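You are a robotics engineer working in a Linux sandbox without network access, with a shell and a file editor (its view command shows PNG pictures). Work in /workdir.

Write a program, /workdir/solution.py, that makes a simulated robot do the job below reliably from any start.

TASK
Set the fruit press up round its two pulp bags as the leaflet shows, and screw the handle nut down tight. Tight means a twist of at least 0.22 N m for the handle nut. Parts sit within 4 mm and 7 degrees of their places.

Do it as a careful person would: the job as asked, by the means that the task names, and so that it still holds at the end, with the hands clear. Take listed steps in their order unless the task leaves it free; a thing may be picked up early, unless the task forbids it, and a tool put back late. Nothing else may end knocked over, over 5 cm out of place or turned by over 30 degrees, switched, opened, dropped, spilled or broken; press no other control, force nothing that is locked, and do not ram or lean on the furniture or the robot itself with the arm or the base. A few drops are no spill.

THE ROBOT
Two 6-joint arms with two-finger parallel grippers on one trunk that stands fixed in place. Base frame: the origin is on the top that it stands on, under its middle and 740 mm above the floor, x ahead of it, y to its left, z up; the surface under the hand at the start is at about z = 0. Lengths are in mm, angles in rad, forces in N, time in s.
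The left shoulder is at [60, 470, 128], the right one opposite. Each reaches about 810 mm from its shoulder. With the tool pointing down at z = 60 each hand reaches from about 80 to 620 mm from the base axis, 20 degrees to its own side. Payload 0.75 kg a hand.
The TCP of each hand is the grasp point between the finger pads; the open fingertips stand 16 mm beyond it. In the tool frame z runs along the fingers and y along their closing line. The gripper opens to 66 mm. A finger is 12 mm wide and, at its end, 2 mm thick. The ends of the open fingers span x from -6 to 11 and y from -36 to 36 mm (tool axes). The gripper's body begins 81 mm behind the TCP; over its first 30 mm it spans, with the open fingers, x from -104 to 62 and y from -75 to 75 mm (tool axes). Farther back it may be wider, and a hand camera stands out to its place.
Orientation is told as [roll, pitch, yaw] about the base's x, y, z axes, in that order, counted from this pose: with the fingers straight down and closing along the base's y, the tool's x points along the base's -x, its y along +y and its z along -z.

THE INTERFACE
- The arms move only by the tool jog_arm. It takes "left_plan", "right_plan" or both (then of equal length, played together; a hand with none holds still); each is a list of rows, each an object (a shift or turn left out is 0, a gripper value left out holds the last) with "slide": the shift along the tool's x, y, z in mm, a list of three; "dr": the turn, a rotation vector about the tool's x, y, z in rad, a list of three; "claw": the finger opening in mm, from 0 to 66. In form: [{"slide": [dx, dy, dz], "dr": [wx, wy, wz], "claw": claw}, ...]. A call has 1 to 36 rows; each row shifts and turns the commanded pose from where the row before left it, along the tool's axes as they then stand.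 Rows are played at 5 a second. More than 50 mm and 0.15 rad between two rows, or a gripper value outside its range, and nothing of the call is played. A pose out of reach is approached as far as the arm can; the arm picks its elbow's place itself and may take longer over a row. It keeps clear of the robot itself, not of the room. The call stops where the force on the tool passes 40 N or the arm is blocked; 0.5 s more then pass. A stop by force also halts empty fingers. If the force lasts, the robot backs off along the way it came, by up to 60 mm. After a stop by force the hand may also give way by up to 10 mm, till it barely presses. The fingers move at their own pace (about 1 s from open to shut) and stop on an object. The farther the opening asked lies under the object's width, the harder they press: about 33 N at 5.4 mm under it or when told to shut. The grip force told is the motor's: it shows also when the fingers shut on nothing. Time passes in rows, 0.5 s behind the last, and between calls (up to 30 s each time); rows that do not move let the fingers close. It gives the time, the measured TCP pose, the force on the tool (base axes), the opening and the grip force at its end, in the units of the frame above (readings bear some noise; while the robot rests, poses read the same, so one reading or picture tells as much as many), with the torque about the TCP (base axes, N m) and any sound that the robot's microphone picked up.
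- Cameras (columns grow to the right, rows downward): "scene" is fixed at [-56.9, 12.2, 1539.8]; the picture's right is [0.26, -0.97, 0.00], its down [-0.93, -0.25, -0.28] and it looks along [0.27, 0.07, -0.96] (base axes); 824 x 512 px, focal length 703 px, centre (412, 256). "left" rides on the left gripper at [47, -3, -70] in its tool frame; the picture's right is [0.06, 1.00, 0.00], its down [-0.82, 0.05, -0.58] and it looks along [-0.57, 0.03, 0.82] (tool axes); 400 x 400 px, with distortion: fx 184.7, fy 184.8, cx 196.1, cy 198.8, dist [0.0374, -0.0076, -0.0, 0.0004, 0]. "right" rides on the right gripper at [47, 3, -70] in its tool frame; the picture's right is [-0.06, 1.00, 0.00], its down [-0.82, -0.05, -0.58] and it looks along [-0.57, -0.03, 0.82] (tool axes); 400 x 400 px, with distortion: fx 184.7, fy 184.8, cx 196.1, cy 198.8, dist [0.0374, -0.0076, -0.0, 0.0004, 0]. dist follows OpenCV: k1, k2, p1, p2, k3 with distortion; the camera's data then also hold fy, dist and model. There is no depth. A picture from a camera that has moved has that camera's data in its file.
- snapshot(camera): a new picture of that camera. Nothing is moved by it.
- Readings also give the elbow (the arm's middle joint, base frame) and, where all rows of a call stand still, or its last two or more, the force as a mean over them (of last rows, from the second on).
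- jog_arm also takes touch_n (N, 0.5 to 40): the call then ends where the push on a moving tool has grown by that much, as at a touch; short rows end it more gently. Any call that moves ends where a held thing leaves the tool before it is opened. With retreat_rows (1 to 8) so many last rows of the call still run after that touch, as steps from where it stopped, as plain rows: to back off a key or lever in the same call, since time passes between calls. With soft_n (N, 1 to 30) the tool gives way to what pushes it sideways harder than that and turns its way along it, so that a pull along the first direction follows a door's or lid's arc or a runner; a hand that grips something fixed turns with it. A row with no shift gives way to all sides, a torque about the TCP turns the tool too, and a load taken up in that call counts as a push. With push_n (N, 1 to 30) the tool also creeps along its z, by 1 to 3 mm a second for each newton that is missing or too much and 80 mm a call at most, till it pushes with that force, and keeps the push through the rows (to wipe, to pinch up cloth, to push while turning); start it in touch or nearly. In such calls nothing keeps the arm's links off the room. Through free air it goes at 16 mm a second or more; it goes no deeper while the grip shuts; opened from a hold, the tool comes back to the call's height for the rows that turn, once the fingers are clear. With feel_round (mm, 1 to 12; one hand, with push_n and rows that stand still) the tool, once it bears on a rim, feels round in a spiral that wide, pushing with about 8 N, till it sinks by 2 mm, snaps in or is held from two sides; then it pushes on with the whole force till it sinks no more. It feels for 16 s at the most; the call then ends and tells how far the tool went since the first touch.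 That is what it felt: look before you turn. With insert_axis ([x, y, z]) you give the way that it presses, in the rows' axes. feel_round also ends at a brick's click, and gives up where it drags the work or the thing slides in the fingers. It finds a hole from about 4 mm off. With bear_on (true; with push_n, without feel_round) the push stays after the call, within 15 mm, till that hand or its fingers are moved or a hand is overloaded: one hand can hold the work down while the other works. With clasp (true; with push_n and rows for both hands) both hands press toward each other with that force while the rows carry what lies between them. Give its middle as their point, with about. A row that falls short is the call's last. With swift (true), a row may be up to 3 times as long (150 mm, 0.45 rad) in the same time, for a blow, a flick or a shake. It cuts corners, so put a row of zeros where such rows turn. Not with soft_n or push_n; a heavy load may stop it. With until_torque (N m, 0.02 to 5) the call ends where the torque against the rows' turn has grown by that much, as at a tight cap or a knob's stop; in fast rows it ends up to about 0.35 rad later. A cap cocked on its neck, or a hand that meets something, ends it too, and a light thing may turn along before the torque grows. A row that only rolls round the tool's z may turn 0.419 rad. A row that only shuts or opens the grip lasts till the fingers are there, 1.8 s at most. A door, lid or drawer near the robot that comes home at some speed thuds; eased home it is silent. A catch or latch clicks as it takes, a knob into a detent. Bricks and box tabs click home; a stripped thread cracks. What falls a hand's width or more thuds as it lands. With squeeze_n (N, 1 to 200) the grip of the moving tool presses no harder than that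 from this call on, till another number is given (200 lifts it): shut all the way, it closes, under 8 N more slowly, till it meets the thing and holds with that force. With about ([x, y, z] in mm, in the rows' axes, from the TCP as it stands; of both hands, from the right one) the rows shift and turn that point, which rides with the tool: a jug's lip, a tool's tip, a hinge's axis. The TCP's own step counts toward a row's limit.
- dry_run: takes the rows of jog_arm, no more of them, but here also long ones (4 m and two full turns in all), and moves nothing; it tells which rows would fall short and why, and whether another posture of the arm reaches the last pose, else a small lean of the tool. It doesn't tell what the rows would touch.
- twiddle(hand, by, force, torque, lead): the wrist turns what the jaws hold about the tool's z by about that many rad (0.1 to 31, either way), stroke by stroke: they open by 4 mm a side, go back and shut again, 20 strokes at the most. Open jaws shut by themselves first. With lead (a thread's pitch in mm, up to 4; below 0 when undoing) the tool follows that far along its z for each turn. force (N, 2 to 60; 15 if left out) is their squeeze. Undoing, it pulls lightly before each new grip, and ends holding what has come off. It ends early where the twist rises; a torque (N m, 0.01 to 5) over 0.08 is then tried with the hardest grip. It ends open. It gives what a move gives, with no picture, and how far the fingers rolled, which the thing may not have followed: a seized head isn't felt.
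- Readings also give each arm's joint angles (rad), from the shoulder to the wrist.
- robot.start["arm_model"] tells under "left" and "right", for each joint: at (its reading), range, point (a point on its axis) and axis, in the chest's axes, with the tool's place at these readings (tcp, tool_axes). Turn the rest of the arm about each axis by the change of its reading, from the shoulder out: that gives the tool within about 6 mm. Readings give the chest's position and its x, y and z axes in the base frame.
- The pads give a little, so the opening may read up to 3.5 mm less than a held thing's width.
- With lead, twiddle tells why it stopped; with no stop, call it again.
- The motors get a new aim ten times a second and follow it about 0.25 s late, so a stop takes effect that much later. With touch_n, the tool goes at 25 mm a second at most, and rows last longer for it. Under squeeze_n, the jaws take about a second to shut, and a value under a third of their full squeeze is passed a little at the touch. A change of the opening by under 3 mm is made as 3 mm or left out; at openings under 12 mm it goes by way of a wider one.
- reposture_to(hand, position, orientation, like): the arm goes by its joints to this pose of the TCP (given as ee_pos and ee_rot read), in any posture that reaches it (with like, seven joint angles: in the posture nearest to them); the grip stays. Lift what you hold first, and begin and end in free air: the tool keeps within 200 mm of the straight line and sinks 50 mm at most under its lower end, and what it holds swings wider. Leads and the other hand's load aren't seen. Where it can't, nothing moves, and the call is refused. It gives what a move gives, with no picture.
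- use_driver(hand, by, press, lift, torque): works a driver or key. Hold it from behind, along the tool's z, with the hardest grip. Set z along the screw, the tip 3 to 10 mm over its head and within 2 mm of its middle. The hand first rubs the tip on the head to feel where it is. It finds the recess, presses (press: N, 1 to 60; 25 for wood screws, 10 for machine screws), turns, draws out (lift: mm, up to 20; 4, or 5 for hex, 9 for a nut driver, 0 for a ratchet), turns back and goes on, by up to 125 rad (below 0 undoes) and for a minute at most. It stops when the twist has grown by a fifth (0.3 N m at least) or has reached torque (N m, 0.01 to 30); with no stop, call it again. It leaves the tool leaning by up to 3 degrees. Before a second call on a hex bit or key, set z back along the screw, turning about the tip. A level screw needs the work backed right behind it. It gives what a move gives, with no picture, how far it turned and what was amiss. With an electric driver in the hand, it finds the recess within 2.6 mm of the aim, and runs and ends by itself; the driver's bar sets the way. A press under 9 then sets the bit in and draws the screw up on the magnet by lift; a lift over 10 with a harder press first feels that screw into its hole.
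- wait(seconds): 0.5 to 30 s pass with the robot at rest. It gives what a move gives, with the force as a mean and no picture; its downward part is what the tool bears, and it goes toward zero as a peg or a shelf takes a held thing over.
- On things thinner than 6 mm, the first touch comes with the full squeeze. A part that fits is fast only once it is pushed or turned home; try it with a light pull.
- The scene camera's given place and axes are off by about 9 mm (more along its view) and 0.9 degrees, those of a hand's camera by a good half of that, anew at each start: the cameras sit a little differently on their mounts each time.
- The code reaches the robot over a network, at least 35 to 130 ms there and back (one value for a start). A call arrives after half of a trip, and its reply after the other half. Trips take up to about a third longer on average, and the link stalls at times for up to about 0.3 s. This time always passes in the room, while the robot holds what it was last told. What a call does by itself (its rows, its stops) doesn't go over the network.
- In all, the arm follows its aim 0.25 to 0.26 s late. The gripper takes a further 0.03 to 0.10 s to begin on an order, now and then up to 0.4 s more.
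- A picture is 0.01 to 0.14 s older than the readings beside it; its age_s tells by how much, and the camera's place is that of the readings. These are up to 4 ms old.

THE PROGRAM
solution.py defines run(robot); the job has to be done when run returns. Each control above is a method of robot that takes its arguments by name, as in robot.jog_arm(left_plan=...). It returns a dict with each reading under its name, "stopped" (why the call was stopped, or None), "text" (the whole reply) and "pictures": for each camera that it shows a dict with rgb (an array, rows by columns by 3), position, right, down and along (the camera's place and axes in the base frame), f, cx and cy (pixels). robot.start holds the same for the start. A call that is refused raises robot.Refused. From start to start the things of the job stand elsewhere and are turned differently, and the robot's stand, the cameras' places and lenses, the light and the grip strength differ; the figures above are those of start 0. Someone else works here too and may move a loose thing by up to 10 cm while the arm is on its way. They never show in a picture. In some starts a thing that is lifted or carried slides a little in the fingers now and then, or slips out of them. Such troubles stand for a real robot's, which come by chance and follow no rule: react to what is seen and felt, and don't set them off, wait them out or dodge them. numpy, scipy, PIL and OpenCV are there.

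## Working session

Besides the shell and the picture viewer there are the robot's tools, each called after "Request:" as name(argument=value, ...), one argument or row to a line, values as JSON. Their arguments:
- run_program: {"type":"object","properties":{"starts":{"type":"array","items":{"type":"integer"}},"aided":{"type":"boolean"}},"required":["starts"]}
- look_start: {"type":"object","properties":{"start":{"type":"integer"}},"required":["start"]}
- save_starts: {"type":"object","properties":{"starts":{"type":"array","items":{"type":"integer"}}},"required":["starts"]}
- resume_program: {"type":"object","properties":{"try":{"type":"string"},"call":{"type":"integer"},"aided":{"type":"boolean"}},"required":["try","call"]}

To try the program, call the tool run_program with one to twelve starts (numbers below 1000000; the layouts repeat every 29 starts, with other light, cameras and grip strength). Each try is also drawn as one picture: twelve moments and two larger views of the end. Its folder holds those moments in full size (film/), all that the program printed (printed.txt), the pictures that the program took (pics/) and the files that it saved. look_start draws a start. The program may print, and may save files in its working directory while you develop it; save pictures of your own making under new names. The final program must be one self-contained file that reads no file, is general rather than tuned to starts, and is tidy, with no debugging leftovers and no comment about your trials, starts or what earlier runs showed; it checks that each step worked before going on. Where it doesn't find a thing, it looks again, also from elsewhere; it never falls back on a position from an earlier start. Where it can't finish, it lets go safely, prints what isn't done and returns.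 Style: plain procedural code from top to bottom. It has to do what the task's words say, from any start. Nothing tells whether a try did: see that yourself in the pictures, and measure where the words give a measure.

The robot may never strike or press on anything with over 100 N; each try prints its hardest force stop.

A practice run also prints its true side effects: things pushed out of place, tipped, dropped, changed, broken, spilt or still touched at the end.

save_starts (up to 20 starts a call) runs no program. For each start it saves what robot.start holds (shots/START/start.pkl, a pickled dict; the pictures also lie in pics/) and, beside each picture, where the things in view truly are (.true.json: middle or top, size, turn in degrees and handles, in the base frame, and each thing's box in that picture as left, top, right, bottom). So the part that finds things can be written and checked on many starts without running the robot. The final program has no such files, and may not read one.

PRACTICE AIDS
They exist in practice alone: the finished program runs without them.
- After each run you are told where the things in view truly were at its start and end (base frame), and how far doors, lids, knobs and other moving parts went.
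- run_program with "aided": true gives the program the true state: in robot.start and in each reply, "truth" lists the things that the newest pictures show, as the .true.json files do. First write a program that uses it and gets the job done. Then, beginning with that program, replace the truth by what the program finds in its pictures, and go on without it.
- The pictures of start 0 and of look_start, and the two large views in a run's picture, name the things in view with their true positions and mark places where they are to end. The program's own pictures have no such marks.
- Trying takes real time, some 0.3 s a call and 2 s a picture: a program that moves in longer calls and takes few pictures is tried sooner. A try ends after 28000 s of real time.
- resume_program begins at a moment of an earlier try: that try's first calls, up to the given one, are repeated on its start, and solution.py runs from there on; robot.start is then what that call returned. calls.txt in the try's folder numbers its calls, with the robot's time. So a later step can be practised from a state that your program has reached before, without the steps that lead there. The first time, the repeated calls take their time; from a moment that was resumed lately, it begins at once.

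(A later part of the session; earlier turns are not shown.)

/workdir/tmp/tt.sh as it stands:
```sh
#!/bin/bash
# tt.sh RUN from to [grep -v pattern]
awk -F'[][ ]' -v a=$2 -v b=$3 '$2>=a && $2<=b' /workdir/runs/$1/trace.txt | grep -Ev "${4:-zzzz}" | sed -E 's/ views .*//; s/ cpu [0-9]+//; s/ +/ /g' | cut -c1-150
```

```bash
cd /workdir && tmp/tt.sh 022_start70 225 330 "route|travel" | head -50; echo ======; tmp/tt.sh 031_start116 121 230 "route|travel" | head -50; echo ======; tmp/tt.sh 031_start123 203 300 "route|travel" | head -40; echo =====; tmp/tt.sh 031_start125 140 330 "route|travel" | head -90
```

```text
[225 569] RECOVER [275.28 -62.47 239.99] Mishap: a bag slipped out of the left hand.
[241 605] SEEK bag 7
[258 660] SEEK bag 7
[258 660] CLOSELY True False
[258 660] ==== MOVE 7 bag left press usual tilt 30/30 w 39 from [ 181. -102. 46.] to [430. 104. 56.] lift [ 0. 0. 38.]
[262 677] locate (-1.6 0.4 0.5 | 0.1 -0.1 -0.3) merit 0.83
[263 678] glide 39 err [ 0.6 0.3 -0.6] F [-0.4 1. 1.7] Tz -0.04
[264 680] glide 32 err [ 0.2 -1.6 1.3] F [ 0.6 -1. 1.8] Tz -0.03
[265 681] glide 2 err [-0.4 -0.4 -0.7] F [ 0.3 -1.5 1.4] Tz -0.01
[265 681] settle 1 calls 0.9
[266 682] fingers left 0 -> 40.1
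[267 684] glide 38 err [ 0.7 2.5 -6.3] F [ 0.4 -0.3 -3.1] Tz 0.03
[267 684] settle 0 calls 3.3
[271 700] fit (2.0 1.0 1.0 | -0.1 -0.7 0.0) sup 0.88 n 158
[272 701] glide 5 err [ 0.6 -0. 1. ] F [ 0.3 0.6 -4.3] Tz -0.01
[272 701] settle 1 calls 0.8
[273 703] glide 36 err [-0.2 -1.1 -0.3] F [ 2.9 -2.9 -3. ] Tz -0.03
[273 703] settle 0 calls 1.2
[275 703] fit (-0.1 0.0 -0.6 | -0.0 0.3 0.2) sup 0.76 n 158
[276 704] glide 1 err [ 0.3 -0.6 -0.2] F [-1.4 0.6 -4.1] Tz 0.06
[276 704] settle 1 calls 0.8
[277 706] glide 9 err [-0.1 -1.5 3. ] F [ 1.1 0.1 -2.5] Tz -0.01
[278 707] glide 6 err [ 0.1 -0.4 0.4] F [ 1. -0.6 -0.4] Tz -0.03
[279 708] glide 6 err [ 0.6 1.4 -1.2] F [ 0.4 -0.4 -1.6] Tz -0.06
[280 708] glide 2 err [ 0.8 -0.2 1.3] F [0.1 0.5 2.9] Tz -0.10
[280 708] lower True (1.1 0.2 0.1 | -0.2 0.3 0.7)
[281 710] fingers left 50.195 -> 50.0
[282 711] glide 55 err [-1.8 -1. 1.1] F [-0.7 -0.8 -1.7] Tz 0.06
[284 711] CHECK (-0.1 0.1 -0.1 | -0.3 -0.1 0.5) sup 0.72 n 108
[284 711] fill 0.96 1.0
[284 711] seated (-0.1 0.1 -0.1 | -0.3 -0.1 0.5)
[284 711] ==== MOVE 8 stave left press usual tilt 10/10 w 42 from [396. 571. 60.] to [352. 150. 56.] lift [ 0. 0. 38.]
[287 725] locate (0.5 -0.1 0.6 | 0.1 0.1 -2.7) merit 0.80
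[288 726] glide 37 err [ 0.9 -1.5 1.4] F [ 1. -1.1 1.2] Tz 0.01
[289 728] glide 34 err [0.7 0.8 0.5] F [-0.3 0.1 1.2] Tz 0.03
[289 728] settle 0 calls 1.2
[290 730] fingers left 0 -> 41.1
[291 731] glide 38 err [-1.1 -0.5 -1.1] F [-0.3 0.2 -2.5] Tz -0.02
[291 731] settle 0 calls 1.1
[294 737] fit (2.2 0.1 0.9 | 0.2 -0.1 -0.0) sup 0.71 n 347
[295 738] glide 3 err [ 2.1 -2. 1.3] F [-1.3 1.7 -1.3] Tz 0.02
[296 738] glide 2 err [-1. -0. -1.5] F [ 1. -0.4 -0.5] Tz 0.02
[296 738] settle 2 calls 1.0
[297 740] glide 30 err [-1.9 1.7 -0.7] F [-2.3 3.5 -1.4] Tz 0.04
[298 741] glide 2 err [ 1.1 -0.4 -0. ] F [-2. 1.9 -0.5] Tz 0.00
[298 741] settle 1 calls 0.8
[300 741] fit (-0.1 0.3 0.3 | 0.0 0.2 -0.0) sup 0.92 n 317
[300 741] settle 0 calls 0.5
[301 743] glide 9 err [ 0.7 -0.4 -0.1] F [-0.7 -1.6 0.8] Tz 0.01
[302 744] glide 9 err [0.3 0.8 0.3] F [ 0.7 -1.2 0.3] Tz -0.02
======
[121 272] RECOVER [468.43 -97.47 190.24] Mishap: a bag slipped out of the right hand.
[137 314] SEEK bag 7
[153 363] SEEK bag 7
[153 363] CLOSELY True False
[153 363] ==== MOVE 4 bag right table AWKWARD slant 39 tilt 49/70 w 41 from [ 577. -105. 20.] to [130. 150. 0.] lift [ 0. 0. 38.]
[156 375] locate (0.7 -0.1 0.3 | 0.1 0.2 -0.2) merit 0.80
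[157 376] glide 38 err [-0.3 -1.3 -1. ] F [-2.8 -1.4 1.3] Tz 0.06
[158 378] glide 32 err [ 2.9 -2.6 2.5] F [-4.8 -3.4 1.9] Tz -0.01
[159 379] glide 4 err [ 3.1 -1.1 1.8] F [-2.5 -3.5 10.3] Tz -0.03
[160 379] glide 4 err [ 2. -1.3 1.8] F [ 2.7 -1.3 6.7] Tz -0.01
[161 380] glide 3 err [ 1.6 -0.8 1.4] F [4. 1.1 6.4] Tz 0.02
[162 382] glide 2 err [ 1. -1.2 2. ] F [3.3 0.1 5.8] Tz 0.07
[163 382] glide 2 err [ 1.5 -1.4 1.6] F [ 1.9 -4.1 12.2] Tz 0.05
[164 383] glide 3 err [ 1.3 -1.1 1.4] F [ 1.1 -0.9 12.3] Tz -0.01
[165 384] glide 2 err [ 1.3 -1. 1.5] F [ 0.3 -3.8 12.5] Tz -0.02
[166 385] glide 2 err [ 1. -1.1 1.5] F [ 4.1 -1. 10.6] Tz -0.02
[166 385] settle 8 calls 2.1
[167 386] fingers right 0 -> 47.7
[168 388] glide 38 err [-17.1 14.1 -21.8] F [-0.2 0.7 -4.5] Tz -0.04
[169 390] glide 28 err [ 1. -1.5 0.4] F [ 2. 0.7 -5.2] Tz 0.06
[169 390] settle 1 calls 1.4
[170 390] seek_load (3.4 -0.0 3.1 | 0.6 0.5 0.3)
[170 390] fit (0.3 0.2 -0.4 | 0.8 0.2 -0.2) sup 0.25 n 153
[170 390] ==== MOVE 5 bag right table held tilt 49/71 w 42 from [ 583. -116. 64.] to [130. 150. 0.] lift [ 0. 0. 38.]
[175 406] fit (0.4 -4.7 3.2 | 2.6 0.6 2.0) sup 0.40 n 285
[176 409] glide 9 err [-0.1 -1.1 -3. ] F [ 0.3 4.9 -3.8] Tz 0.01
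[176 409] settle 1 calls 1.6
[177 410] glide 14 err [ 0.6 -0.1 2.8] F [ 0.1 -1.1 -0.4] Tz -0.05
[177 410] settle 0 calls 1.4
[179 410] fit (0.3 0.6 -0.8 | 0.6 0.4 -0.8) sup 0.41 n 285
[180 411] glide 2 err [-1.3 -1.1 -1. ] F [-0.7 -1.2 -1.9] Tz -0.06
[181 412] glide 1 err [ 0.4 -0.2 1. ] F [-1.2 -2.9 -2.3] Tz 0.00
[181 412] settle 2 calls 0.7
[182 413] glide 9 err [0.7 0.2 0.5] F [-0.6 -2.3 -0.5] Tz 0.00
[183 414] glide 9 err [0.6 0.4 0.2] F [-0.7 -2.5 -1.3] Tz 0.00
[184 415] glide 8 err [1. 1. 1.3] F [-0.6 -1.5 -1.1] Tz 0.01
[185 417] glide 6 err [-1.3 1.5 2.1] F [ 0.1 -0.4 0.6] Tz -0.05
[185 417] lower True (-0.2 -2.1 0.9 | -0.6 0.3 -0.4)
[186 418] fingers right 52.8 -> 52.8
[187 420] glide 55 err [0.7 0.4 1. ] F [ 1.2 2.5 -1.6] Tz -0.06
[188 420] locate (-1.4 -1.4 0.5 | 0.0 0.0 -0.7) merit 0.40
[188 420] ==== MOVE 6 bag left press usual tilt 20/20 w 39 from [130. 152. 46.] to [428. 100. 56.] lift [ 0. 0. 38.]
[192 437] RECOVER [416.87 -16.6 186.21] Mishap: a bag is no longer as it was.
[224 531] SEEK bag 7
[224 531] CLOSELY True False
[224 531] fill 0.89 4.5
[224 531] ==== MOVE 7 bag left press usual tilt 20/20 w 39 from [129. 165. 46.] to [428. 100. 56.] lift [ 0. 0. 38.]
[227 544] locate (-0.2 -0.7 2.3 | -0.1 0.0 -0.3) merit 0.93
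[228 546] glide 35 err [-0.6 -0.2 -0.5] F [ 0.6 -3.8 -0.3] Tz 0.03
[229 547] glide 32 err [ 0.4 -0.7 1.2] F [-0.6 -1.6 1.7] Tz 0.02
======
[203 430] RECOVER [207.88 23.15 255.63] Mishap: a bag slipped out of the left hand.
[219 468] RECHECK plate 0.45 at [132. 79. 11.] up [-0. -0. 1.] doubted
[219 468] SEEK bag 7
[238 532] SEEK plate 7
[238 532] CLOSELY True False
[254 586] SEEK bag 7
[254 586] CLOSELY True False
[254 586] ==== MOVE 7 bag left press usual tilt 20/20 w 39 from [191. -3. 46.] to [442. 99. 56.] lift [ 0. 0. 38.]
[258 603] locate (-1.8 -0.7 0.2 | -0.1 0.0 -2.6) merit 0.84
[259 604] glide 38 err [ 0.7 -0. 1.1] F [0.1 0.7 0.5] Tz -0.02
[260 606] glide 33 err [-0. -0.1 -0.5] F [-1. -0.3 0.5] Tz -0.05
[260 606] settle 0 calls 0.3
[261 608] fingers left 0 -> 39.9
[262 610] glide 38 err [ 0.6 2.1 -5.8] F [ 0.8 -0.2 -5.7] Tz 0.06
[262 610] settle 0 calls 2.8
[266 630] fit (-0.4 -0.4 1.7 | -0.0 0.0 0.7) sup 0.90 n 150
[267 631] glide 2 err [ 0.1 -0.4 -0.7] F [-3.6 1.8 -4.1] Tz -0.03
[267 631] settle 1 calls 0.5
[268 634] glide 35 err [ 1. -0.3 -2.9] F [ 4. -2.6 -2.1] Tz -0.06
[269 634] glide 3 err [-0.3 -0. -0.2] F [ 3.5 -3.2 -2.9] Tz -0.03
[269 634] settle 1 calls 0.4
[271 634] fit (-0.9 0.5 -0.7 | 0.1 0.9 0.0) sup 0.86 n 147
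[272 636] glide 1 err [-0.3 0.9 -0.2] F [ 4.5 -3.1 -2.5] Tz -0.01
[273 636] glide 1 err [-0.1 -0.7 -0.1] F [ 3.3 -3.2 -2.6] Tz -0.05
[273 636] settle 2 calls 0.5
[274 638] glide 9 err [-2.2 -0.3 -0.8] F [-2.1 0.6 -2.8] Tz 0.02
[275 639] glide 9 err [2. 0.1 4.6] F [-0.9 -0.5 -2.2] Tz -0.03
[276 640] glide 4 err [ 0.9 -0.4 0.1] F [ 1.2 -0.2 -1.7] Tz -0.01
[276 640] lower True (1.1 -0.6 1.3 | -0.3 -0.1 0.1)
[277 641] fingers left 50.195 -> 49.8
[278 643] glide 55 err [0.5 2.1 2.4] F [-0.5 -0.9 -1.8] Tz 0.03
[280 643] CHECK (0.8 -0.7 0.5 | 0.2 0.8 0.3) sup 0.83 n 133
[280 643] fill 0.99 1.0
[280 643] seated (0.8 -0.7 0.5 | 0.2 0.8 0.3)
[280 643] ==== MOVE 8 stave left press usual tilt 10/10 w 42 from [621. 513. 60.] to [345. 89. 56.] lift [ 0. 0. 38.]
[283 654] locate (0.9 -0.3 0.2 | 0.0 0.2 1.2) merit 0.76
[284 655] glide 36 err [-0.2 -0.9 -0.7] F [ 1.2 -0.1 0.5] Tz -0.01
[285 657] glide 31 err [0.5 0.1 1.8] F [ 0.7 -0.1 1.4] Tz 0.03
[285 657] settle 0 calls 1.0
[286 659] fingers left 0 -> 41.0
=====
[140 320] RECOVER [547.79 237.19 230.94] Mishap: a bag slipped out of the left hand.
[158 377] SEEK bag 7
[175 431] SEEK bag 7
[175 431] CLOSELY True False
[175 431] fill 0.90 2.7
[175 431] ==== MOVE 6 bag left hand AWKWARD slant 53 tilt 43/97 w 41 from [644. 184. 21.] to [149. 58. 111.] lift [ 0. 0. 38.]
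[177 442] locate (1.8 0.3 0.8 | 0.2 0.0 -0.3) merit 0.88
[178 444] glide 39 err [ 1.1 -1.3 2.7] F [-3.9 1. 0.3] Tz -0.05
[179 445] glide 33 err [1.4 4.2 2.6] F [-6.8 3. 4.9] Tz 0.00
[180 446] glide 5 err [2.2 2.4 2.4] F [-7.6 4.4 6.2] Tz 0.08
[181 447] glide 4 err [2.1 2.6 2.1] F [-2.5 2.9 7.7] Tz 0.03
[182 448] glide 4 err [2.1 2.5 2.1] F [ 1.1 4.1 11.1] Tz -0.14
[183 449] glide 4 err [2.1 2.6 1.9] F [ 1.8 2.6 13. ] Tz -0.15
[184 450] glide 4 err [2.1 2.6 1.9] F [-0.7 3.3 12.1] Tz -0.06
[185 451] glide 4 err [2.1 2.6 1.9] F [ 1.8 3.5 12.8] Tz -0.02
[186 451] glide 4 err [1.9 2.5 1.9] F [ 3.8 5.7 14.9] Tz -0.05
[187 452] glide 4 err [1.9 2.5 1.9] F [ 4.5 5.8 14.3] Tz -0.23
[187 452] settle 8 calls 3.8
[188 454] fingers left 0 -> 51.1
[189 456] RECOVER [624.42 188.05 48.18] Mishap: a bag slipped out of the left hand.
[190 458] RECOVER [613.87 190.48 104.8 ] Mishap: the left arm was stopped in row 4 (left hand): the held thing 
[206 502] SEEK bag 7
[223 558] SEEK bag 7
[223 558] CLOSELY True False
[223 558] ==== MOVE 7 bag left table AWKWARD slant 53 tilt 44/80 w 41 from [623. 175. 21.] to [155. 125. 0.] lift [ 0. 0. 38.]
[225 564] locate (1.1 -0.6 0.6 | 0.5 0.2 -0.4) merit 0.91
[226 565] glide 36 err [ 1.2 -0.8 3.7] F [-4.5 0.5 1.5] Tz -0.05
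[227 567] glide 34 err [1.1 3.1 2.1] F [-5.2 2.6 2.5] Tz -0.06
[228 568] glide 3 err [1.9 2. 2.2] F [-5.8 4.2 3.6] Tz 0.06
[229 568] glide 4 err [1.9 1.9 2.1] F [-4.5 3.1 5.1] Tz 0.09
[230 569] glide 3 err [1.8 2. 1.8] F [0.6 3. 9.8] Tz -0.04
[231 570] glide 3 err [1.4 1.9 1.8] F [-1.3 2.7 8.8] Tz 0.05
[232 571] glide 3 err [1.5 1.8 1.9] F [-1.1 2.9 9.5] Tz 0.01
[233 572] glide 3 err [2.1 2.1 1.6] F [ 1.4 4.9 14.9] Tz -0.08
[234 573] glide 3 err [1.9 2.1 1.7] F [-2.5 5.8 13. ] Tz 0.11
[235 574] glide 3 err [1.8 2.2 1.4] F [-0.7 6.5 15. ] Tz 0.07
[235 574] settle 8 calls 3.6
[236 575] fingers left 0 -> 51.8
[237 577] glide 38 err [-16.9 -13.1 -21.4] F [ 5.4 -1.6 -4.8] Tz -0.03
[238 579] glide 31 err [ 0.9 2.3 -1.4] F [ 1.4 -0.7 -4.9] Tz 0.04
[238 579] settle 1 calls 2.6
[239 579] seek_load (-3.0 -2.6 18.9 | 0.7 -6.7 -2.6)
[239 579] fit (1.2 -5.6 0.9 | -6.4 -1.1 1.3) sup 0.38 n 134
[239 579] ==== MOVE 8 bag left table held tilt 44/67 w 37 from [625. 180. 53.] to [180. 200. 0.] lift [ 0. 0. 38.]
[243 596] fit (-1.4 -3.0 3.9 | -3.2 0.8 -0.0) sup 0.03 n 217
[245 596] seek_load (8.1 0.6 -10.4 | 1.9 15.1 1.2)
[245 596] fit (1.0 -2.5 1.8 | -4.5 -1.6 -0.7) sup 0.15 n 206
[246 600] glide 12 err [-1.1 0.2 0.6] F [ 0.4 -0.6 -2.7] Tz -0.02
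[246 600] settle 1 calls 1.1
[247 601] glide 18 err [-1.2 -0.5 0.7] F [-2.6 0.5 -2.3] Tz -0.08
[247 601] settle 0 calls 1.3
[249 601] fit (-1.2 5.3 -1.0 | 3.3 0.9 -1.2) sup 0.12 n 193
[251 601] seek_load (1.2 0.9 -1.1 | -0.1 3.3 -0.4)
[251 601] fit (-0.8 1.6 0.8 | 1.2 0.6 -0.2) sup 0.12 n 191
[252 604] glide 1 err [0.6 0.7 1.9] F [-0.4 0.6 -2.7] Tz -0.03
[253 604] glide 2 err [-0.1 0.2 0.1] F [ 0.2 0.3 -2.6] Tz 0.00
[253 604] settle 2 calls 0.5
[255 604] fit (-0.2 1.3 -0.7 | 1.1 0.5 0.3) sup 0.13 n 191
[257 604] seek_load (0.9 0.5 -0.3 | -0.2 0.9 -0.4)
[257 604] fit (0.6 0.9 1.1 | 1.8 -0.2 0.8) sup 0.15 n 196
[258 607] glide 2 err [-0.8 0.8 0.2] F [-1.5 0.1 -1.4] Tz 0.01
[258 607] settle 1 calls 1.2
[260 607] fit (-0.3 0.6 1.2 | 1.7 -0.1 -0.3) sup 0.13 n 195
[262 607] seek_load (0.1 -0.4 -0.6 | 0.4 -0.3 -0.2)
[262 607] fit (-0.1 0.2 0.1 | 0.9 -0.3 -0.3) sup 0.14 n 191
[263 609] glide 0 err [-0.8 1.1 0.2] F [-1. 0.8 -1.9] Tz -0.04
[264 610] glide 1 err [ 0.6 -0.8 0.2] F [ 0. -0.4 -1.4] Tz 0.00
[264 610] settle 2 calls 0.8
[265 611] glide 9 err [-0. -1.8 5.8] F [-0.1 0. 12.8] Tz 0.03
[266 612] glide 3 err [ 2.1 -1.2 2.1] F [ 0.1 -1.6 15.1] Tz 0.01
[266 612] lower False (3.2 -0.3 23.9 | -1.3 0.9 1.5)
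[267 614] fingers left 47.6 -> 47.6
[268 616] glide 55 err [-5.2 0.9 -7. ] F [-1.6 0.5 2. ] Tz 0.03
[269 616] RECOVER [221.98 249.86 88.22] Mishap: a bag is no longer as it was.
[270 618] fingers left 58.6 -> 58.4
[271 620] glide 55 err [-1.2 -0.3 1.2] F [-1.9 0.5 0.5] Tz 0.08
[289 678] RECHECK bag 0.91 at [180. 200. 46.] up [0. 0. 1.] gone
[289 678] SEEK bag 7
[306 737] SEEK bag 7
[306 737] CLOSELY True False
[306 737] ==== MOVE 9 bag left table AWKWARD slant 53 tilt 47/70 w 41 from [206. 169. 21.] to [130. 150. 0.] lift [ 0. 0. 38.]
[309 752] locate (0.3 0.1 -0.9 | 0.2 0.4 0.2) merit 0.86
[310 754] glide 38 err [ 0.8 -0.1 2.3] F [0. 0.8 0.6] Tz -0.07
[311 755] glide 34 err [3.4 2.1 2.1] F [ 0.4 6.5 11.1] Tz -0.01
[312 756] glide 4 err [3.3 1.7 1.8] F [ 1.8 8.8 15.1] Tz 0.05
[313 757] glide 4 err [3.4 1.8 1.5] F [ 3.7 11.8 20.3] Tz 0.08
[314 758] glide 4 err [3.4 1.8 1.4] F [ 3.4 12.7 23.4] Tz 0.20
[315 759] glide 4 err [3.1 2.2 1.3] F [ 3.8 14.1 27.1] Tz 0.22
[316 760] glide 4 err [3. 2.1 1.3] F [ 4.3 20.2 27.4] Tz 0.29
[317 761] glide 4 err [3.1 2. 1.2] F [ 1.7 22.7 31.1] Tz 0.28
```

```bash
cd /workdir; cat src/70_motion.py; cat dev/build.py; cat tmp/r2.py; ls runs/031_start125/*.pkl runs/031_start116/*.pkl | tr '\n' ' '
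```

```text
# ---------------------------------------------------------------- moving the arms

# Per joint, in rad: the lag from friction, and what each mm of the hand's lever adds to it and to the sag.
FRICTION_LAG = np.array([2.8, -1.8, 2.5, 2.5, 3, 2]) / 1e3
FRICTION_GROWTH = np.array([0, 3.1, 1.5, 0, 0, 0]) / 1e5
SAG_GROWTH = np.array([0, 3.7, 3, 0, 0, 0]) / 1e5
TURN_LEVER = 333.0


def tool_reading(reply, arm):
    pose = shift(*reply[arm.name + "_ee_pos"])
    pose[:3, :3] = Rotation.from_euler("xyz", reply[arm.name + "_ee_rot"]).as_matrix()
    return pose @ FINGERS_DOWN


def set_joints(arm, joints):
    arm.joints, arm.tool = joints, tool_pose(arm, joints)
    if arm.load:
        arm.load.pose = arm.tool @ arm.grip


def take_readings(w, reply):
    for arm in w.arms:
        set_joints(arm, solve_joints(arm.told, tool_reading(reply, arm)))
        arm.opening = float(reply[arm.name + "_grip_width"])
        arm.torque = np.array(reply[arm.name + "_ft_torque"])


def jog(w, arm, rows, **options):
    """Plays the rows. Raises if the load is lost or the arm is stopped; a torque stop is returned."""
    for first in range(0, len(rows), 36):
        reply = w.robot.jog_arm(**{arm.name + "_plan": rows[first:first + 36]}, **options)
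        take_readings(w, reply)
        stop, w.last_spot = reply["stopped"], arm.tool[:3, 3]
        if stop:
            arm.lead = np.array([0, 1, 1, 0, 0, 0.0])
        if arm.load and (arm.opening < arm.held_width / 2 - 0.5 or "left the tool" in str(stop)):
            lost, arm.load = arm.load, None
            forget(w, lost)
            raise RuntimeError(f"a {lost.kind} slipped out of the {arm.name} hand")
        if stop and "until_torque" not in options:
            raise RuntimeError(f"the {arm.name} arm was {stop.split(';')[0]}")
        if stop:
            return stop
    return None


def set_fingers(w, arm, opening, **options):
    jog(w, arm, [{"claw": float(opening)}], **options)


def straight(start, end, spacing=8):
    """Poses along the straight way from one pose to another, without the first."""
    step = pose_step(inv(start) @ end)
    count = int(max(norm(step[:3]), TURN_LEVER * norm(step[3:])) / spacing) + 1
    return np.array([start @ step_pose(step * (k + 1) / count) for k in range(count)])


def aims_for(arm, joints):
    """Tool poses that lead the soft arm through these postures against its weight and friction."""
    upper, fore, _, tool = links(arm.told, joints)
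    levers = np.zeros_like(joints)
    for k, link in ((1, upper), (2, fore)):
        levers[:, k] = norm((tool @ shift(z=-110) - link)[:, :2, 3], axis=1)
    bands = np.maximum(FRICTION_LAG + FRICTION_GROWTH * levers, 0.002)
    leads = [arm.lead]
    for change in np.diff(joints, axis=0):
        leads.append(np.clip(leads[-1] + change / 0.002, -1, 1))
    arm.lead = leads[-1]
    return tool_pose(arm.told, joints + bands * leads - SAG_GROWTH * levers)


def drive(w, arm, path, pace, opening=None, **options):
    """Runs the arm through these joint angles at so many mm a row."""
    path = np.vstack([arm.joints, path])
    tools = tool_pose(arm.told, path)
    steps = np.array([pose_step(step) for step in inv(tools[:-1]) @ tools[1:]])
    lengths = np.max([norm(steps[:, :3], axis=1), TURN_LEVER * norm(steps[:, 3:], axis=1),
                      230 * abs(np.diff(path, axis=0)).max(1)], 0) + 1e-6
    along = np.r_[0, np.cumsum(lengths)]
    fine = np.linspace(0, along[-1], 200)
    speed = np.interp(fine, along[1:], np.broadcast_to(pace, lengths.shape))
    speed[[0, -1]] = np.minimum(speed[[0, -1]], 2)
    speed = np.sqrt((speed ** 2 + 24 * abs(fine[:, None] - fine)).min(1))
    clock = np.r_[0, np.cumsum(np.diff(fine) * 2 / (speed[1:] + speed[:-1]))]
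    marks = np.interp(np.linspace(0, clock[-1], int(clock[-1]) + 2), clock, fine)
    joints = np.stack([np.interp(marks, along, angles) for angles in path.T], 1)
    aims = aims_for(arm, joints)
    aims = np.vstack([aims[:1]] + [straight(*pair, 49.5) for pair in zip(aims, aims[1:])])
    rows = [{"slide": step[:3].tolist(), "dr": step[3:].tolist()}
            for step in map(pose_step, inv(aims[:-1]) @ aims[1:])]
    if opening is not None:
        rows[-min(len(rows), 6)]["claw"] = float(opening)
    return jog(w, arm, rows, **options)


def glide(w, arm, tool, pace):
    """Moves the tool straight to this pose at so many mm a row."""
    drive(w, arm, solve_joints(arm, straight(arm.tool, tool)), pace)


def misfit(tool, goal, points):
    """How far the worst of these points of the tool is from its goal; the height counts less."""
    return norm((apply(tool, points) - apply(goal, points)) * (1, 1, 0.45), axis=1).max()


def settle(w, arm, tool, tolerance, points=corners([4], [-25, 25], [16])):
    """Corrects the soft arm until these points of the tool are within the tolerance; returns their error."""
    for attempt in range(9):
        error = misfit(arm.tool, tool, points)
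        if error < tolerance * (1 + attempt / 8) or attempt == 8:
            return error
        glide(w, arm, arm.tool @ step_pose(pose_step(inv(arm.tool) @ tool) * (1 - 0.6 / (1 + error))), 6)


def go(w, arm, goal, opening=None):
    """Takes the arm to the goal if there is a clear way, and tells whether there was."""
    if norm((goal - arm.joints) * JOINT_LEVERS) < (40 if goal is PARKED else 2):
        if opening and abs(opening - arm.opening) > 1:
            set_fingers(w, arm, opening)
        return True
    route = find_route(w, arm, goal)
    if route is None:
        return False
    path, gaps = route
    torques = shoulder_load(arm, path, MASSES.get(arm.load.kind, 0) if arm.load else 0)
    drive(w, arm, path, np.clip(0.9 * gaps, 8, np.interp(torques, (11.4, 12), (38, 5))), opening)
    if norm((arm.tool - tool_pose(arm, goal))[:3, 3]) > 22:
        set_joints(arm, goal)
        drive(w, arm, path[:-8:-1], 12)
        raise RuntimeError(f"the {arm.name} arm met something on its way")
    return True


def travel(w, arm, goal, opening=None):
    """Takes the arm to the goal, parking the other arm if it bars all ways."""
    if not go(w, arm, goal, opening):
        if not (go(w, other_arm(w, arm), PARKED) and go(w, arm, goal, opening)):
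            raise RuntimeError(f"the {arm.name} arm finds no clear way")


def take_picture(w, arm):
    return w.robot.snapshot(camera=arm.name)["pictures"][arm.name]


def look(w, arm):
    view = make_view(w, arm, take_picture(w, arm))
    set_joints(arm, view.joints)
    return view
import glob,sys,os
def source(dev=False,extra=''):
    s=''.join(open(f).read() for f in sorted(glob.glob('/workdir/src/*.py'))).rstrip()+'\n'
    if dev:
        hooks=open('/workdir/dev/hooks.py').read() if os.path.exists('/workdir/dev/hooks.py') else ''
        s+=open('/workdir/dev/trailer.py').read().replace('#HOOKS',hooks+extra)
    return s
def load():
    import types
    m=types.ModuleType('prog');sys.modules['prog']=m
    src=source(True);fn='/workdir/tmp/prog_%d.py'%(hash(src)%1)
    open(fn,'w').write(src);exec(compile(src,fn,'exec'),m.__dict__);return m
if __name__=='__main__':
    a=sys.argv[1:]
    open('/workdir/solution.py','w').write(source(a[:1]!=['final'],open(a[0]).read() if a and a[0]!='final' else ''))

class _Done(Exception):
    pass

_CASES = {789: ("026_start114/state_16_board_c451", "block"), 182: ("026_start99/state_rec_c61", None),
          296: ("026_start96/state_04_bag_c133", "stave")}
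_plan, _stop = plan_move, [None]
def plan_move(w):
    if _stop[0] and next_kind(w) == _stop[0]:
        raise _Done
    return _plan(w)

_work = work_on
def run(robot):
    global work_on
    name, _stop[0] = _CASES[min(_CASES, key=lambda t: abs(t - robot.start["time"]))]
    w = load_state(f"/workdir/runs/{name}.pkl", robot)
    take_readings(w, robot.start)
    first = ["rec" in name]
    def work_on(w, spot):
        if first[0]:
            first[0], spot = False, w.last_spot
        return _work(w, spot)
    try:
        say("RESULT", assemble(w))
    except _Done:
        pass
    withdraw(w)
runs/031_start116/log.pkl runs/031_start116/state_01_floor_c53.pkl runs/031_start116/state_02_bag_c80.pkl runs/031_start116/state_03_bag_c113.pkl runs/031_start116/state_04_bag_c153.pkl runs/031_start116/state_05_bag_c170.pkl runs/031_start116/state_06_bag_c188.pkl runs/031_start116/state_07_bag_c224.pkl runs/031_start116/state_08_stave_c249.pkl runs/031_start116/state_09_stave_c277.pkl runs/031_start116/state_10_stave_c297.pkl runs/031_start116/state_11_stave_c324.pkl runs/031_start116/state_12_stave_c346.pkl runs/031_start116/state_13_stave_c369.pkl runs/031_start116/state_14_stave_c428.pkl runs/031_start116/state_15_stave_c455.pkl runs/031_start116/state_16_stave_c477.pkl runs/031_start116/state_17_hoop_c505.pkl runs/031_start116/state_18_board_c534.pkl runs/031_start116/state_19_board_c577.pkl runs/031_start116/state_20_board_c603.pkl runs/031_start116/state_21_block_c643.pkl runs/031_start116/state_22_block_c684.pkl runs/031_start116/state_23_block_c707.pkl runs/031_start116/state_24_block_c734.pkl runs/031_start116/state_25_block_c759.pkl runs/031_start116/state_26_plate_c783.pkl runs/031_start116/state_27_washer_c809.pkl runs/031_start116/state_28_nut_c836.pkl runs/031_start116/state_close_c137.pkl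 runs/031_start116/state_close_c209.pkl runs/031_start116/state_close_c410.pkl runs/031_start116/state_close_c668.pkl runs/031_start116/state_rec_c121.pkl runs/031_start116/state_rec_c192.pkl runs/031_start116/state_rec_c395.pkl runs/031_start116/state_rec_c53.pkl runs/031_start116/state_rec_c651.pkl runs/031_start116/state_screw_c860.pkl runs/031_start125/log.pkl runs/031_start125/state_01_floor_c53.pkl runs/031_start125/state_02_bag_c77.pkl runs/031_start125/state_03_bag_c105.pkl runs/031_start125/state_04_bag_c129.pkl runs/031_start125/state_05_bag_c138.pkl runs/031_start125/state_06_bag_c175.pkl runs/031_start125/state_07_bag_c223.pkl runs/031_start125/state_08_bag_c239.pkl runs/031_start125/state_09_bag_c306.pkl runs/031_start125/state_10_bag_c354.pkl runs/031_start125/state_11_bag_c398.pkl runs/031_start125/state_12_bag_c413.pkl runs/031_start125/state_13_bag_c466.pkl runs/031_start125/state_14_stave_c496.pkl runs/031_start125/state_15_stave_c520.pkl runs/031_start125/state_16_stave_c547.pkl runs/031_start125/state_17_stave_c575.pkl runs/031_start125/state_18_stave_c603.pkl runs/031_start125/state_19_stave_c639.pkl runs/031_start125/state_20_stave_c694.pkl runs/031_start125/state_21_stave_c738.pkl runs/031_start125/state_22_stave_c767.pkl runs/031_start125/state_23_stave_c791.pkl runs/031_start125/state_24_hoop_c815.pkl runs/031_start125/state_25_board_c838.pkl runs/031_start125/state_26_board_c881.pkl runs/031_start125/state_27_board_c904.pkl runs/031_start125/state_28_block_c947.pkl runs/031_start125/state_29_block_c973.pkl runs/031_start125/state_30_block_c998.pkl runs/031_start125/state_31_plate_c1026.pkl runs/031_start125/state_32_washer_c1055.pkl runs/031_start125/state_33_nut_c1083.pkl runs/031_start125/state_close_c158.pkl runs/031_start125/state_close_c206.pkl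 runs/031_start125/state_close_c289.pkl runs/031_start125/state_close_c337.pkl runs/031_start125/state_close_c381.pkl runs/031_start125/state_close_c450.pkl runs/031_start125/state_close_c623.pkl runs/031_start125/state_close_c678.pkl runs/031_start125/state_rec_c140.pkl runs/031_start125/state_rec_c189.pkl runs/031_start125/state_rec_c190.pkl runs/031_start125/state_rec_c269.pkl runs/031_start125/state_rec_c318.pkl runs/031_start125/state_rec_c361.pkl runs/031_start125/state_rec_c434.pkl runs/031_start125/state_rec_c53.pkl runs/031_start125/state_rec_c606.pkl runs/031_start125/state_rec_c662.pkl runs/031_start125/state_screw_c1109.pkl 
```

```bash
cd /workdir && cat dev/hooks.py; cat dev/trailer.py 2>/dev/null; tmp/tt.sh 031_start125 317 480 "route|travel" | head -90
```

```text
_T = Record(f=None)


def tr(*a):
    if _T.f is None:
        _T.f = open("trace.txt", "w") if _D.log else _sys.stdout
    print(f"[{_D.calls} {_D.time:.0f}]", *a, file=_T.f, flush=True)


def _d(a, b):
    s = pose_step(inv(a) @ b)
    return "(%.1f %.1f %.1f | %.1f %.1f %.1f)" % (*s[:3], *(s[3:] / DEG))


def _p(t):
    return "%s %.2f at %s up %s" % (t.kind, t.merit, middle_of(t).round(), t.pose[2, :3].round(2)) if t else None


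def _plan0(w):
    _D.n += 1
    save_state(w, "%02d_%s_c%d" % (_D.n, next_kind(w), _D.calls))


def _plan1(w, m):
    tr("==== MOVE", _D.n, m.thing.kind, m.arm.name, m.goal, "usual" if m.usual else "held" if m.arm.load else "AWKWARD slant %.0f" % min(norm(pose_step(inv(m.grip) @ f @ m.hold)[3:]) / DEG for f in flips(m.thing.shape)),
       "tilt %.0f/%.0f w %.0f" % (np.arccos(-(m.thing.pose @ m.grip)[2, 2]) / DEG, np.arccos(-(m.seat @ m.hold)[2, 2]) / DEG, m.width), "from", middle_of(m.thing).round(), "to", m.seat[:3, 3].round(),
       "lift", m.lift[:3, 3].round(), "cpu %.0f" % (_tm.process_time() - _D.cpu0))


_hook("plan_move", None, _plan0)
_hook("carry_out", None, _plan1)
_hook("locate", lambda r, w, a, t: tr("locate", _d(_T.p, t.pose), "merit %.2f" % t.merit),
      lambda w, a, t: setattr(_T, "p", t.pose))
_hook("fit_to_press", lambda r, w, v, t, s, c=None: tr("fit" if c else "CHECK", *[_d(_T.p, x.pose) + " sup %.2f n %d" % (x.support, x.points_seen) for x in t],
      "views", *["%.2f/%d" % (x.support, x.points_seen) + _d(tool_pose(x.arm, x.joints) @ x.arm.mount, x.pose) for x in v]),
      lambda w, v, t, s, c=None: t and setattr(_T, "p", t[0].pose))
_hook("as_it_leans", lambda r, w, v, t: tr("LEAN", round(heading(inv(w.tray) @ t.pose) / DEG / 45) * 45 % 360, "r %.1f" % norm(apply(inv(w.tray) @ r.pose, STAVE_TOP)[0, :2]), "sup %.2f" % r.support))
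_hook("push_upright", None, lambda w, s, t, r: say("PUSH stave", round(heading(inv(w.tray) @ s.pose) / DEG / 45) * 45 % 360, r))
_hook("check_seat", lambda r, w, m: tr("seated", _d(m.seat, m.thing.pose)))
_hook("settle", lambda r, w, a, tool, *p: tr("settle %d calls" % (_D.calls - _T.c), "%.1f" % r),
      lambda *a: setattr(_T, "c", _D.calls))
_hook("glide", lambda r, w, a, tool, *p: tr("   glide %.0f" % norm((_T.g - tool)[:3, 3]), "err", ((a.tool @ inv(tool) @ _T.f0(a, tool)) - _T.f0(a, tool))[:3, 3].round(1), "F", a.force, "Tz %.2f" % a.torque[2]),
      lambda w, a, *p: setattr(_T, "g", a.tool))
_T.f0 = lambda a, tool: tool @ a.grip if a.load else tool
_hook("set_fingers", lambda r, w, a, o, **k: tr("fingers", a.name, o, "->", a.opening))
_hook("go", lambda r, w, a, g, *o: tr("travel", r, a.name, "err %.1f" % norm((a.tool - tool_pose(a, g))[:3, 3])))
_hook("find_route", lambda r, *a: tr("   route", None if r is None else "%d pts mingap %.0f" % (len(r[1]), r[1].min())))
_hook("lower", lambda r, w, a, seat, *p: tr("lower", r, _d(seat, a.load.pose)))
_hook("jiggle", lambda r, w, a: tr("jiggle z", a.load.pose[2, 3].round(1)))

_hook("work_on", None, lambda w, s: (tr("RECOVER", s, _sys.last_mishap), save_state(w, "rec_c%d" % _D.calls)))
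_sys.last_mishap = None
_print = print


def print(*a, **k):
    if str(a[0]).startswith("Mishap"):
        _sys.last_mishap = a[0][:70]
        a = ("[%d]" % _D.calls, a[0][8:80])
    _print(*a, **k)


_hook("screw_down", None, lambda w: (tr("==== SCREW"), save_state(w, "screw_c%d" % _D.calls)))
_hook("grip_hub", lambda r, w, wr, nut: tr("hub h %.1f" % height_over(nut, w.tray), "sup %.2f" % nut.support))
_hook("turn_hub", lambda r, w, wr, *a, **k: tr("stroke", r, "az %.0f" % ((hub_azimuth(w, wr) - wr.azimuths[0]) / DEG), "T", wr.arm.torque, "F", wr.arm.force))
_hook("tighten", lambda r, w, wr: say("tighten %.2f" % r))
_hook("jog", lambda r, *a, **k: r and tr("STOP", r))
_hook("seek_load", lambda r, w, a, v: tr("seek_load", _d(shift(*PAD_CENTRE), inv(a.tool) @ a.load.pose @ inv(a.grip) @ shift(*PAD_CENTRE))))
_hook("filling", lambda r, v, t, s: _sys._getframe(2).f_code.co_name in ("check_seat", "recheck_placed") and tr("fill %.2f %.1f" % r))
_hook("seek", lambda r, w, v, k, s, *a, **kw: tr("SEEK", k, len(v), "views", len(s), "spots:", _p(r), "cpu %.0f" % (_tm.process_time() - _D.cpu0)))
_hook("recheck", lambda r, w, v, t: (not t.sure or not any(t is x for x in w.things)) and tr("RECHECK", _p(t), "doubted" if any(t is x for x in w.things) else "gone"))
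_hook("recheck_placed", lambda r, w, v, t: t.placed or tr("UNPLACED", _p(t)))
_hook("look_closely", lambda r, w, t: tr("CLOSELY", r, r and w.things[-1].placed), lambda w, t: save_state(w, "close_c%d" % _D.calls))
_hook("survey", None, lambda w, m: tr("SURVEY missing", missing(w)))

_hook("take_readings", lambda r, w, reply: [setattr(a, "force", np.array(reply[a.name + "_ft_force"])) for a in w.arms])


# ================================================================ DEV ONLY
import pickle as _pk, time as _tm, os as _os, traceback as _tb, sys as _sys
np.set_printoptions(precision=2, suppress=True, linewidth=220)
_D = Record(calls=0, time=0.0, cpu0=_tm.process_time(), log=None, n=0)


def say(*a):
    print(f"[{_D.calls} {_D.time:.0f}s]", *a, flush=True)


class _Proxy:
    def __init__(s, robot):
        s.r, s.start, s.Refused = robot, robot.start, getattr(robot, "Refused", Exception)
        s.put("start", {}, robot.start)

    def put(s, name, kw, reply):
        _D.time = reply.get("time", _D.time)
        if _D.log is None:
            return
        r = dict(reply)
        r["pictures"] = {c: dict(p, rgb=cv2.imencode(".png", np.asarray(p["rgb"], np.uint8))[1])
                         for c, p in (r.get("pictures") or {}).items()}
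        _pk.dump((name, kw, r), _D.log); _D.log.flush()

    def __getattr__(s, name):
        def call(**kw):
            reply = getattr(s.r, name)(**kw)
            _D.calls += 1
            s.put(name, kw, reply)
            return reply
        return call


class _Pickler(_pk.Pickler):
    def persistent_id(s, o):
        return next((k for k, v in s.shapes.items() if v is o), None) if isinstance(o, Record) else None


def save_state(w, tag):
    if _D.log is not None:
        with open(f"state_{tag}.pkl", "wb") as f:
            p = _Pickler(f)
            p.shapes = w.shapes
            p.dump({k: v for k, v in vars(w).items() if k not in ("robot", "shapes", "grips", "fixtures")})


def load_state(path, robot=None):
    if not hasattr(_D, "shapes"):
        _D.shapes = {k: e.make() for k, e in KINDS.items()}
        _D.grips, _D.fixtures = {k: usual_grips(k, _D.shapes[k]) for k in GRIPS}, fixtures()
    u = _pk.Unpickler(open(path, "rb") if isinstance(path, str) else __import__("io").BytesIO(path))
    u.persistent_load = _D.shapes.get
    w = Record(**{"attempt": None, "last_spot": None, "surveys": 1, "move": None, **u.load()}, robot=robot, fixtures=_D.fixtures, shapes=_D.shapes, grips=_D.grips)
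    for t in w.things + ([w.move.thing] if w.move else []):
        t.shape, t.sure = w.shapes[t.kind], getattr(t, "sure", True)
    for a in w.arms:
        a.failures = getattr(a, "failures", [])
    return w


def _hook(name, after=None, before=None):
    if name not in globals():
        return
    f = globals()[name]

    def g(*a, **k):
        if before:
            before(*a, **k)
        r = f(*a, **k)
        if after:
            after(r, *a, **k)
        return r
    globals()[name] = g


_hook("map_table", lambda r, w, v: say("map", len(w.things), "cpu %.0f" % (_tm.process_time() - _D.cpu0),
      " ".join("%s %.2f" % (t.kind[:2], t.merit) for t in w.things if t.merit < 0.4)))
#HOOKS
_run = run


def run(robot, record=True):
    _D.log = open("log.pkl", "wb") if record else None
    try:
        _run(_Proxy(robot))
    except Exception:
        say("CRASH", _tb.format_exc()[-600:])
    say("END cpu %.0f" % (_tm.process_time() - _D.cpu0), "MB", __import__("resource").getrusage(0).ru_maxrss // 1024)
[317 761] glide 4 err [3.1 2. 1.2] F [ 1.7 22.7 31.1] Tz 0.28
[318 762] RECOVER [230.44 181.14 36.39] Mishap: the left arm was stopped in row 1 (left hand): the force on th
[319 763] fingers left 66.0 -> 64.8
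[320 765] glide 55 err [ 1.8 0.1 -0.2] F [ 0.9 -0.8 -1.5] Tz 0.07
[337 816] RECHECK bag 0.86 at [206. 169. 20.] up [-0.99 -0.1 0.01] doubted
[354 866] SEEK bag 7
[354 866] CLOSELY True False
[354 866] fill 0.99 3.3
[354 866] ==== MOVE 10 bag left table AWKWARD slant 41 tilt 44/80 w 41 from [206. 169. 21.] to [130. 125. 0.] lift [ 0. 0. 38.]
[357 883] locate (0.4 -1.3 -0.4 | 0.0 0.6 0.2) merit 0.88
[358 884] glide 38 err [ 1.1 0.6 -0.7] F [-0.1 -0.2 1.2] Tz 0.05
[359 886] glide 31 err [-4. -0.1 2.7] F [-8. 7.4 16.7] Tz -0.02
[360 887] glide 4 err [-3.8 -0.6 2. ] F [-14.9 14.6 29.6] Tz -0.16
[361 888] RECOVER [182.49 180.39 37.21] Mishap: the left arm was stopped in row 2 (left hand): the force on th
[362 889] fingers left 66.0 -> 65.1
[363 891] glide 55 err [ 0.4 -2.4 0.8] F [ 0.7 -0.9 -2.1] Tz -0.04
[381 948] RECHECK bag 0.88 at [205. 169. 20.] up [-0.99 -0.1 0.01] doubted
[398 995] SEEK bag 7
[398 995] CLOSELY True False
[398 995] ==== MOVE 11 bag left table AWKWARD slant 41 tilt 51/60 w 41 from [206. 168. 20.] to [305. 350. 0.] lift [ 0. 0. 38.]
[400 1004] locate (-0.5 0.7 -0.6 | 0.7 0.0 0.2) merit 0.90
[401 1006] glide 36 err [-0.5 1.4 -0.3] F [-0.6 0.3 0.5] Tz 0.08
[402 1008] glide 33 err [-2.3 -1.4 1.8] F [-2.9 8.2 8.9] Tz -0.06
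[403 1009] glide 3 err [-1.8 -2.6 1.1] F [-5.2 5.9 11.7] Tz -0.01
[404 1010] glide 3 err [-1.9 -2.4 1.1] F [-4. 1. 11.9] Tz -0.11
[405 1011] glide 3 err [-1.6 -2.3 1.2] F [-3.9 -3.2 11. ] Tz 0.00
[406 1012] glide 3 err [-1.1 -0.9 1.3] F [-2.7 -6.4 8.3] Tz 0.01
[407 1012] glide 2 err [-1.1 -1. 1.3] F [-6.7 -2.7 12.1] Tz 0.03
[408 1013] glide 2 err [-1.2 -1.2 1.4] F [-10.1 -0.5 13.5] Tz 0.07
[409 1014] glide 2 err [-1.1 -1.1 1.3] F [-8.9 -2.4 13.7] Tz -0.07
[409 1014] settle 7 calls 2.2
[410 1016] fingers left 0 -> 46.2
[411 1018] glide 38 err [-1.5 4.3 -8.4] F [-0.4 -0.4 -4.9] Tz -0.09
[412 1019] glide 8 err [ 1.5 2.1 -0.1] F [ 0.4 -0.5 -4.8] Tz -0.02
[412 1019] settle 1 calls 2.7
[413 1019] seek_load (-3.5 -1.7 -2.7 | -0.4 1.5 -0.5)
[413 1019] fit (4.3 -1.7 -0.2 | -0.4 -0.4 0.3) sup 0.46 n 198
[413 1019] ==== MOVE 12 bag left table held tilt 51/58 w 46 from [203. 175. 63.] to [305. 350. 0.] lift [ 0. 0. 38.]
[417 1033] fit (-3.1 0.3 -1.1 | 1.0 1.3 -1.3) sup 0.41 n 233
[418 1034] glide 5 err [-0.6 1.3 0.9] F [-0.3 1.5 -3.1] Tz -0.03
[418 1034] settle 1 calls 1.3
[419 1036] glide 18 err [-0.8 -0.6 -0. ] F [-0.6 -0.3 -2.3] Tz 0.09
[419 1036] settle 0 calls 1.1
[421 1036] fit (-1.3 0.2 0.1 | 1.1 1.0 -2.0) sup 0.43 n 237
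[422 1037] glide 1 err [-1.2 0.6 0.3] F [-0.7 2.5 -2. ] Tz -0.06
[422 1037] settle 1 calls 1.5
[424 1037] fit (0.1 -0.7 0.1 | 0.3 -0.1 -2.3) sup 0.42 n 245
[425 1039] glide 1 err [-0.9 0.2 0.1] F [-0.9 2.2 -1.5] Tz -0.10
[426 1040] glide 1 err [0.6 0.6 0.1] F [-1. 2.6 -2.8] Tz -0.05
[426 1040] settle 2 calls 0.8
[427 1041] glide 9 err [ 0.2 -0.2 0.2] F [ 0.2 -0.2 -2.3] Tz 0.02
[428 1042] glide 9 err [ 0.1 -0.6 -0.3] F [-0.4 -0.6 -1. ] Tz 0.08
[429 1043] glide 9 err [ 0. -0.1 0.6] F [-0.5 -0.5 -1.5] Tz 0.06
[430 1044] glide 3 err [0.3 0.5 2.1] F [-4.2 0.9 7.2] Tz 0.02
[431 1045] glide 2 err [0.5 0.5 2. ] F [-4.3 0.6 9.2] Tz 0.08
[431 1045] lower True (-0.1 -0.9 0.8 | -0.4 0.4 0.1)
[432 1046] fingers left 57.4 -> 57.4
[433 1048] glide 55 err [-0.4 0.8 -1.2] F [ 0.7 1.2 -1. ] Tz -0.09
[434 1048] RECOVER [275.73 301.97 81.53] Mishap: a bag is no longer as it was.
[450 1098] RECHECK bag 0.89 at [311. 355. 46.] up [-0. -0. 1.] doubted
[466 1148] SEEK bag 7
[466 1148] CLOSELY True False
[466 1148] ==== MOVE 13 bag left press usual tilt 20/20 w 39 from [311. 355. 46.] to [438. 98. 56.] lift [ 0. 0. 38.]
[469 1158] locate (-0.8 0.3 2.0 | -0.1 0.0 -0.1) merit 0.95
[470 1159] glide 35 err [ 0.4 -0.5 3.2] F [-0.4 0.3 1. ] Tz 0.03
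[471 1161] glide 35 err [ 0. -1.1 -1.2] F [ 0. -0.4 1.7] Tz 0.05
[472 1162] glide 1 err [-0.2 0.4 -0.4] F [-0.9 0.3 -0.8] Tz -0.04
[472 1162] settle 1 calls 0.5
[473 1164] fingers left 0 -> 39.5
[474 1165] glide 38 err [-1.4 0.2 -2.3] F [ 0.2 -0.3 -4.8] Tz -0.02
[474 1165] settle 0 calls 1.3
[478 1182] fit (2.3 -0.5 -0.1 | 0.4 -0.8 -0.1) sup 0.88 n 227
[479 1184] glide 1 err [-0.6 1.9 -2.7] F [-0.4 -0.6 -2.1] Tz -0.01
[480 1184] glide 2 err [ 0.1 -0.9 1.5] F [-1.6 0.4 -3.6] Tz 0.00
[480 1184] settle 2 calls 0.7
```

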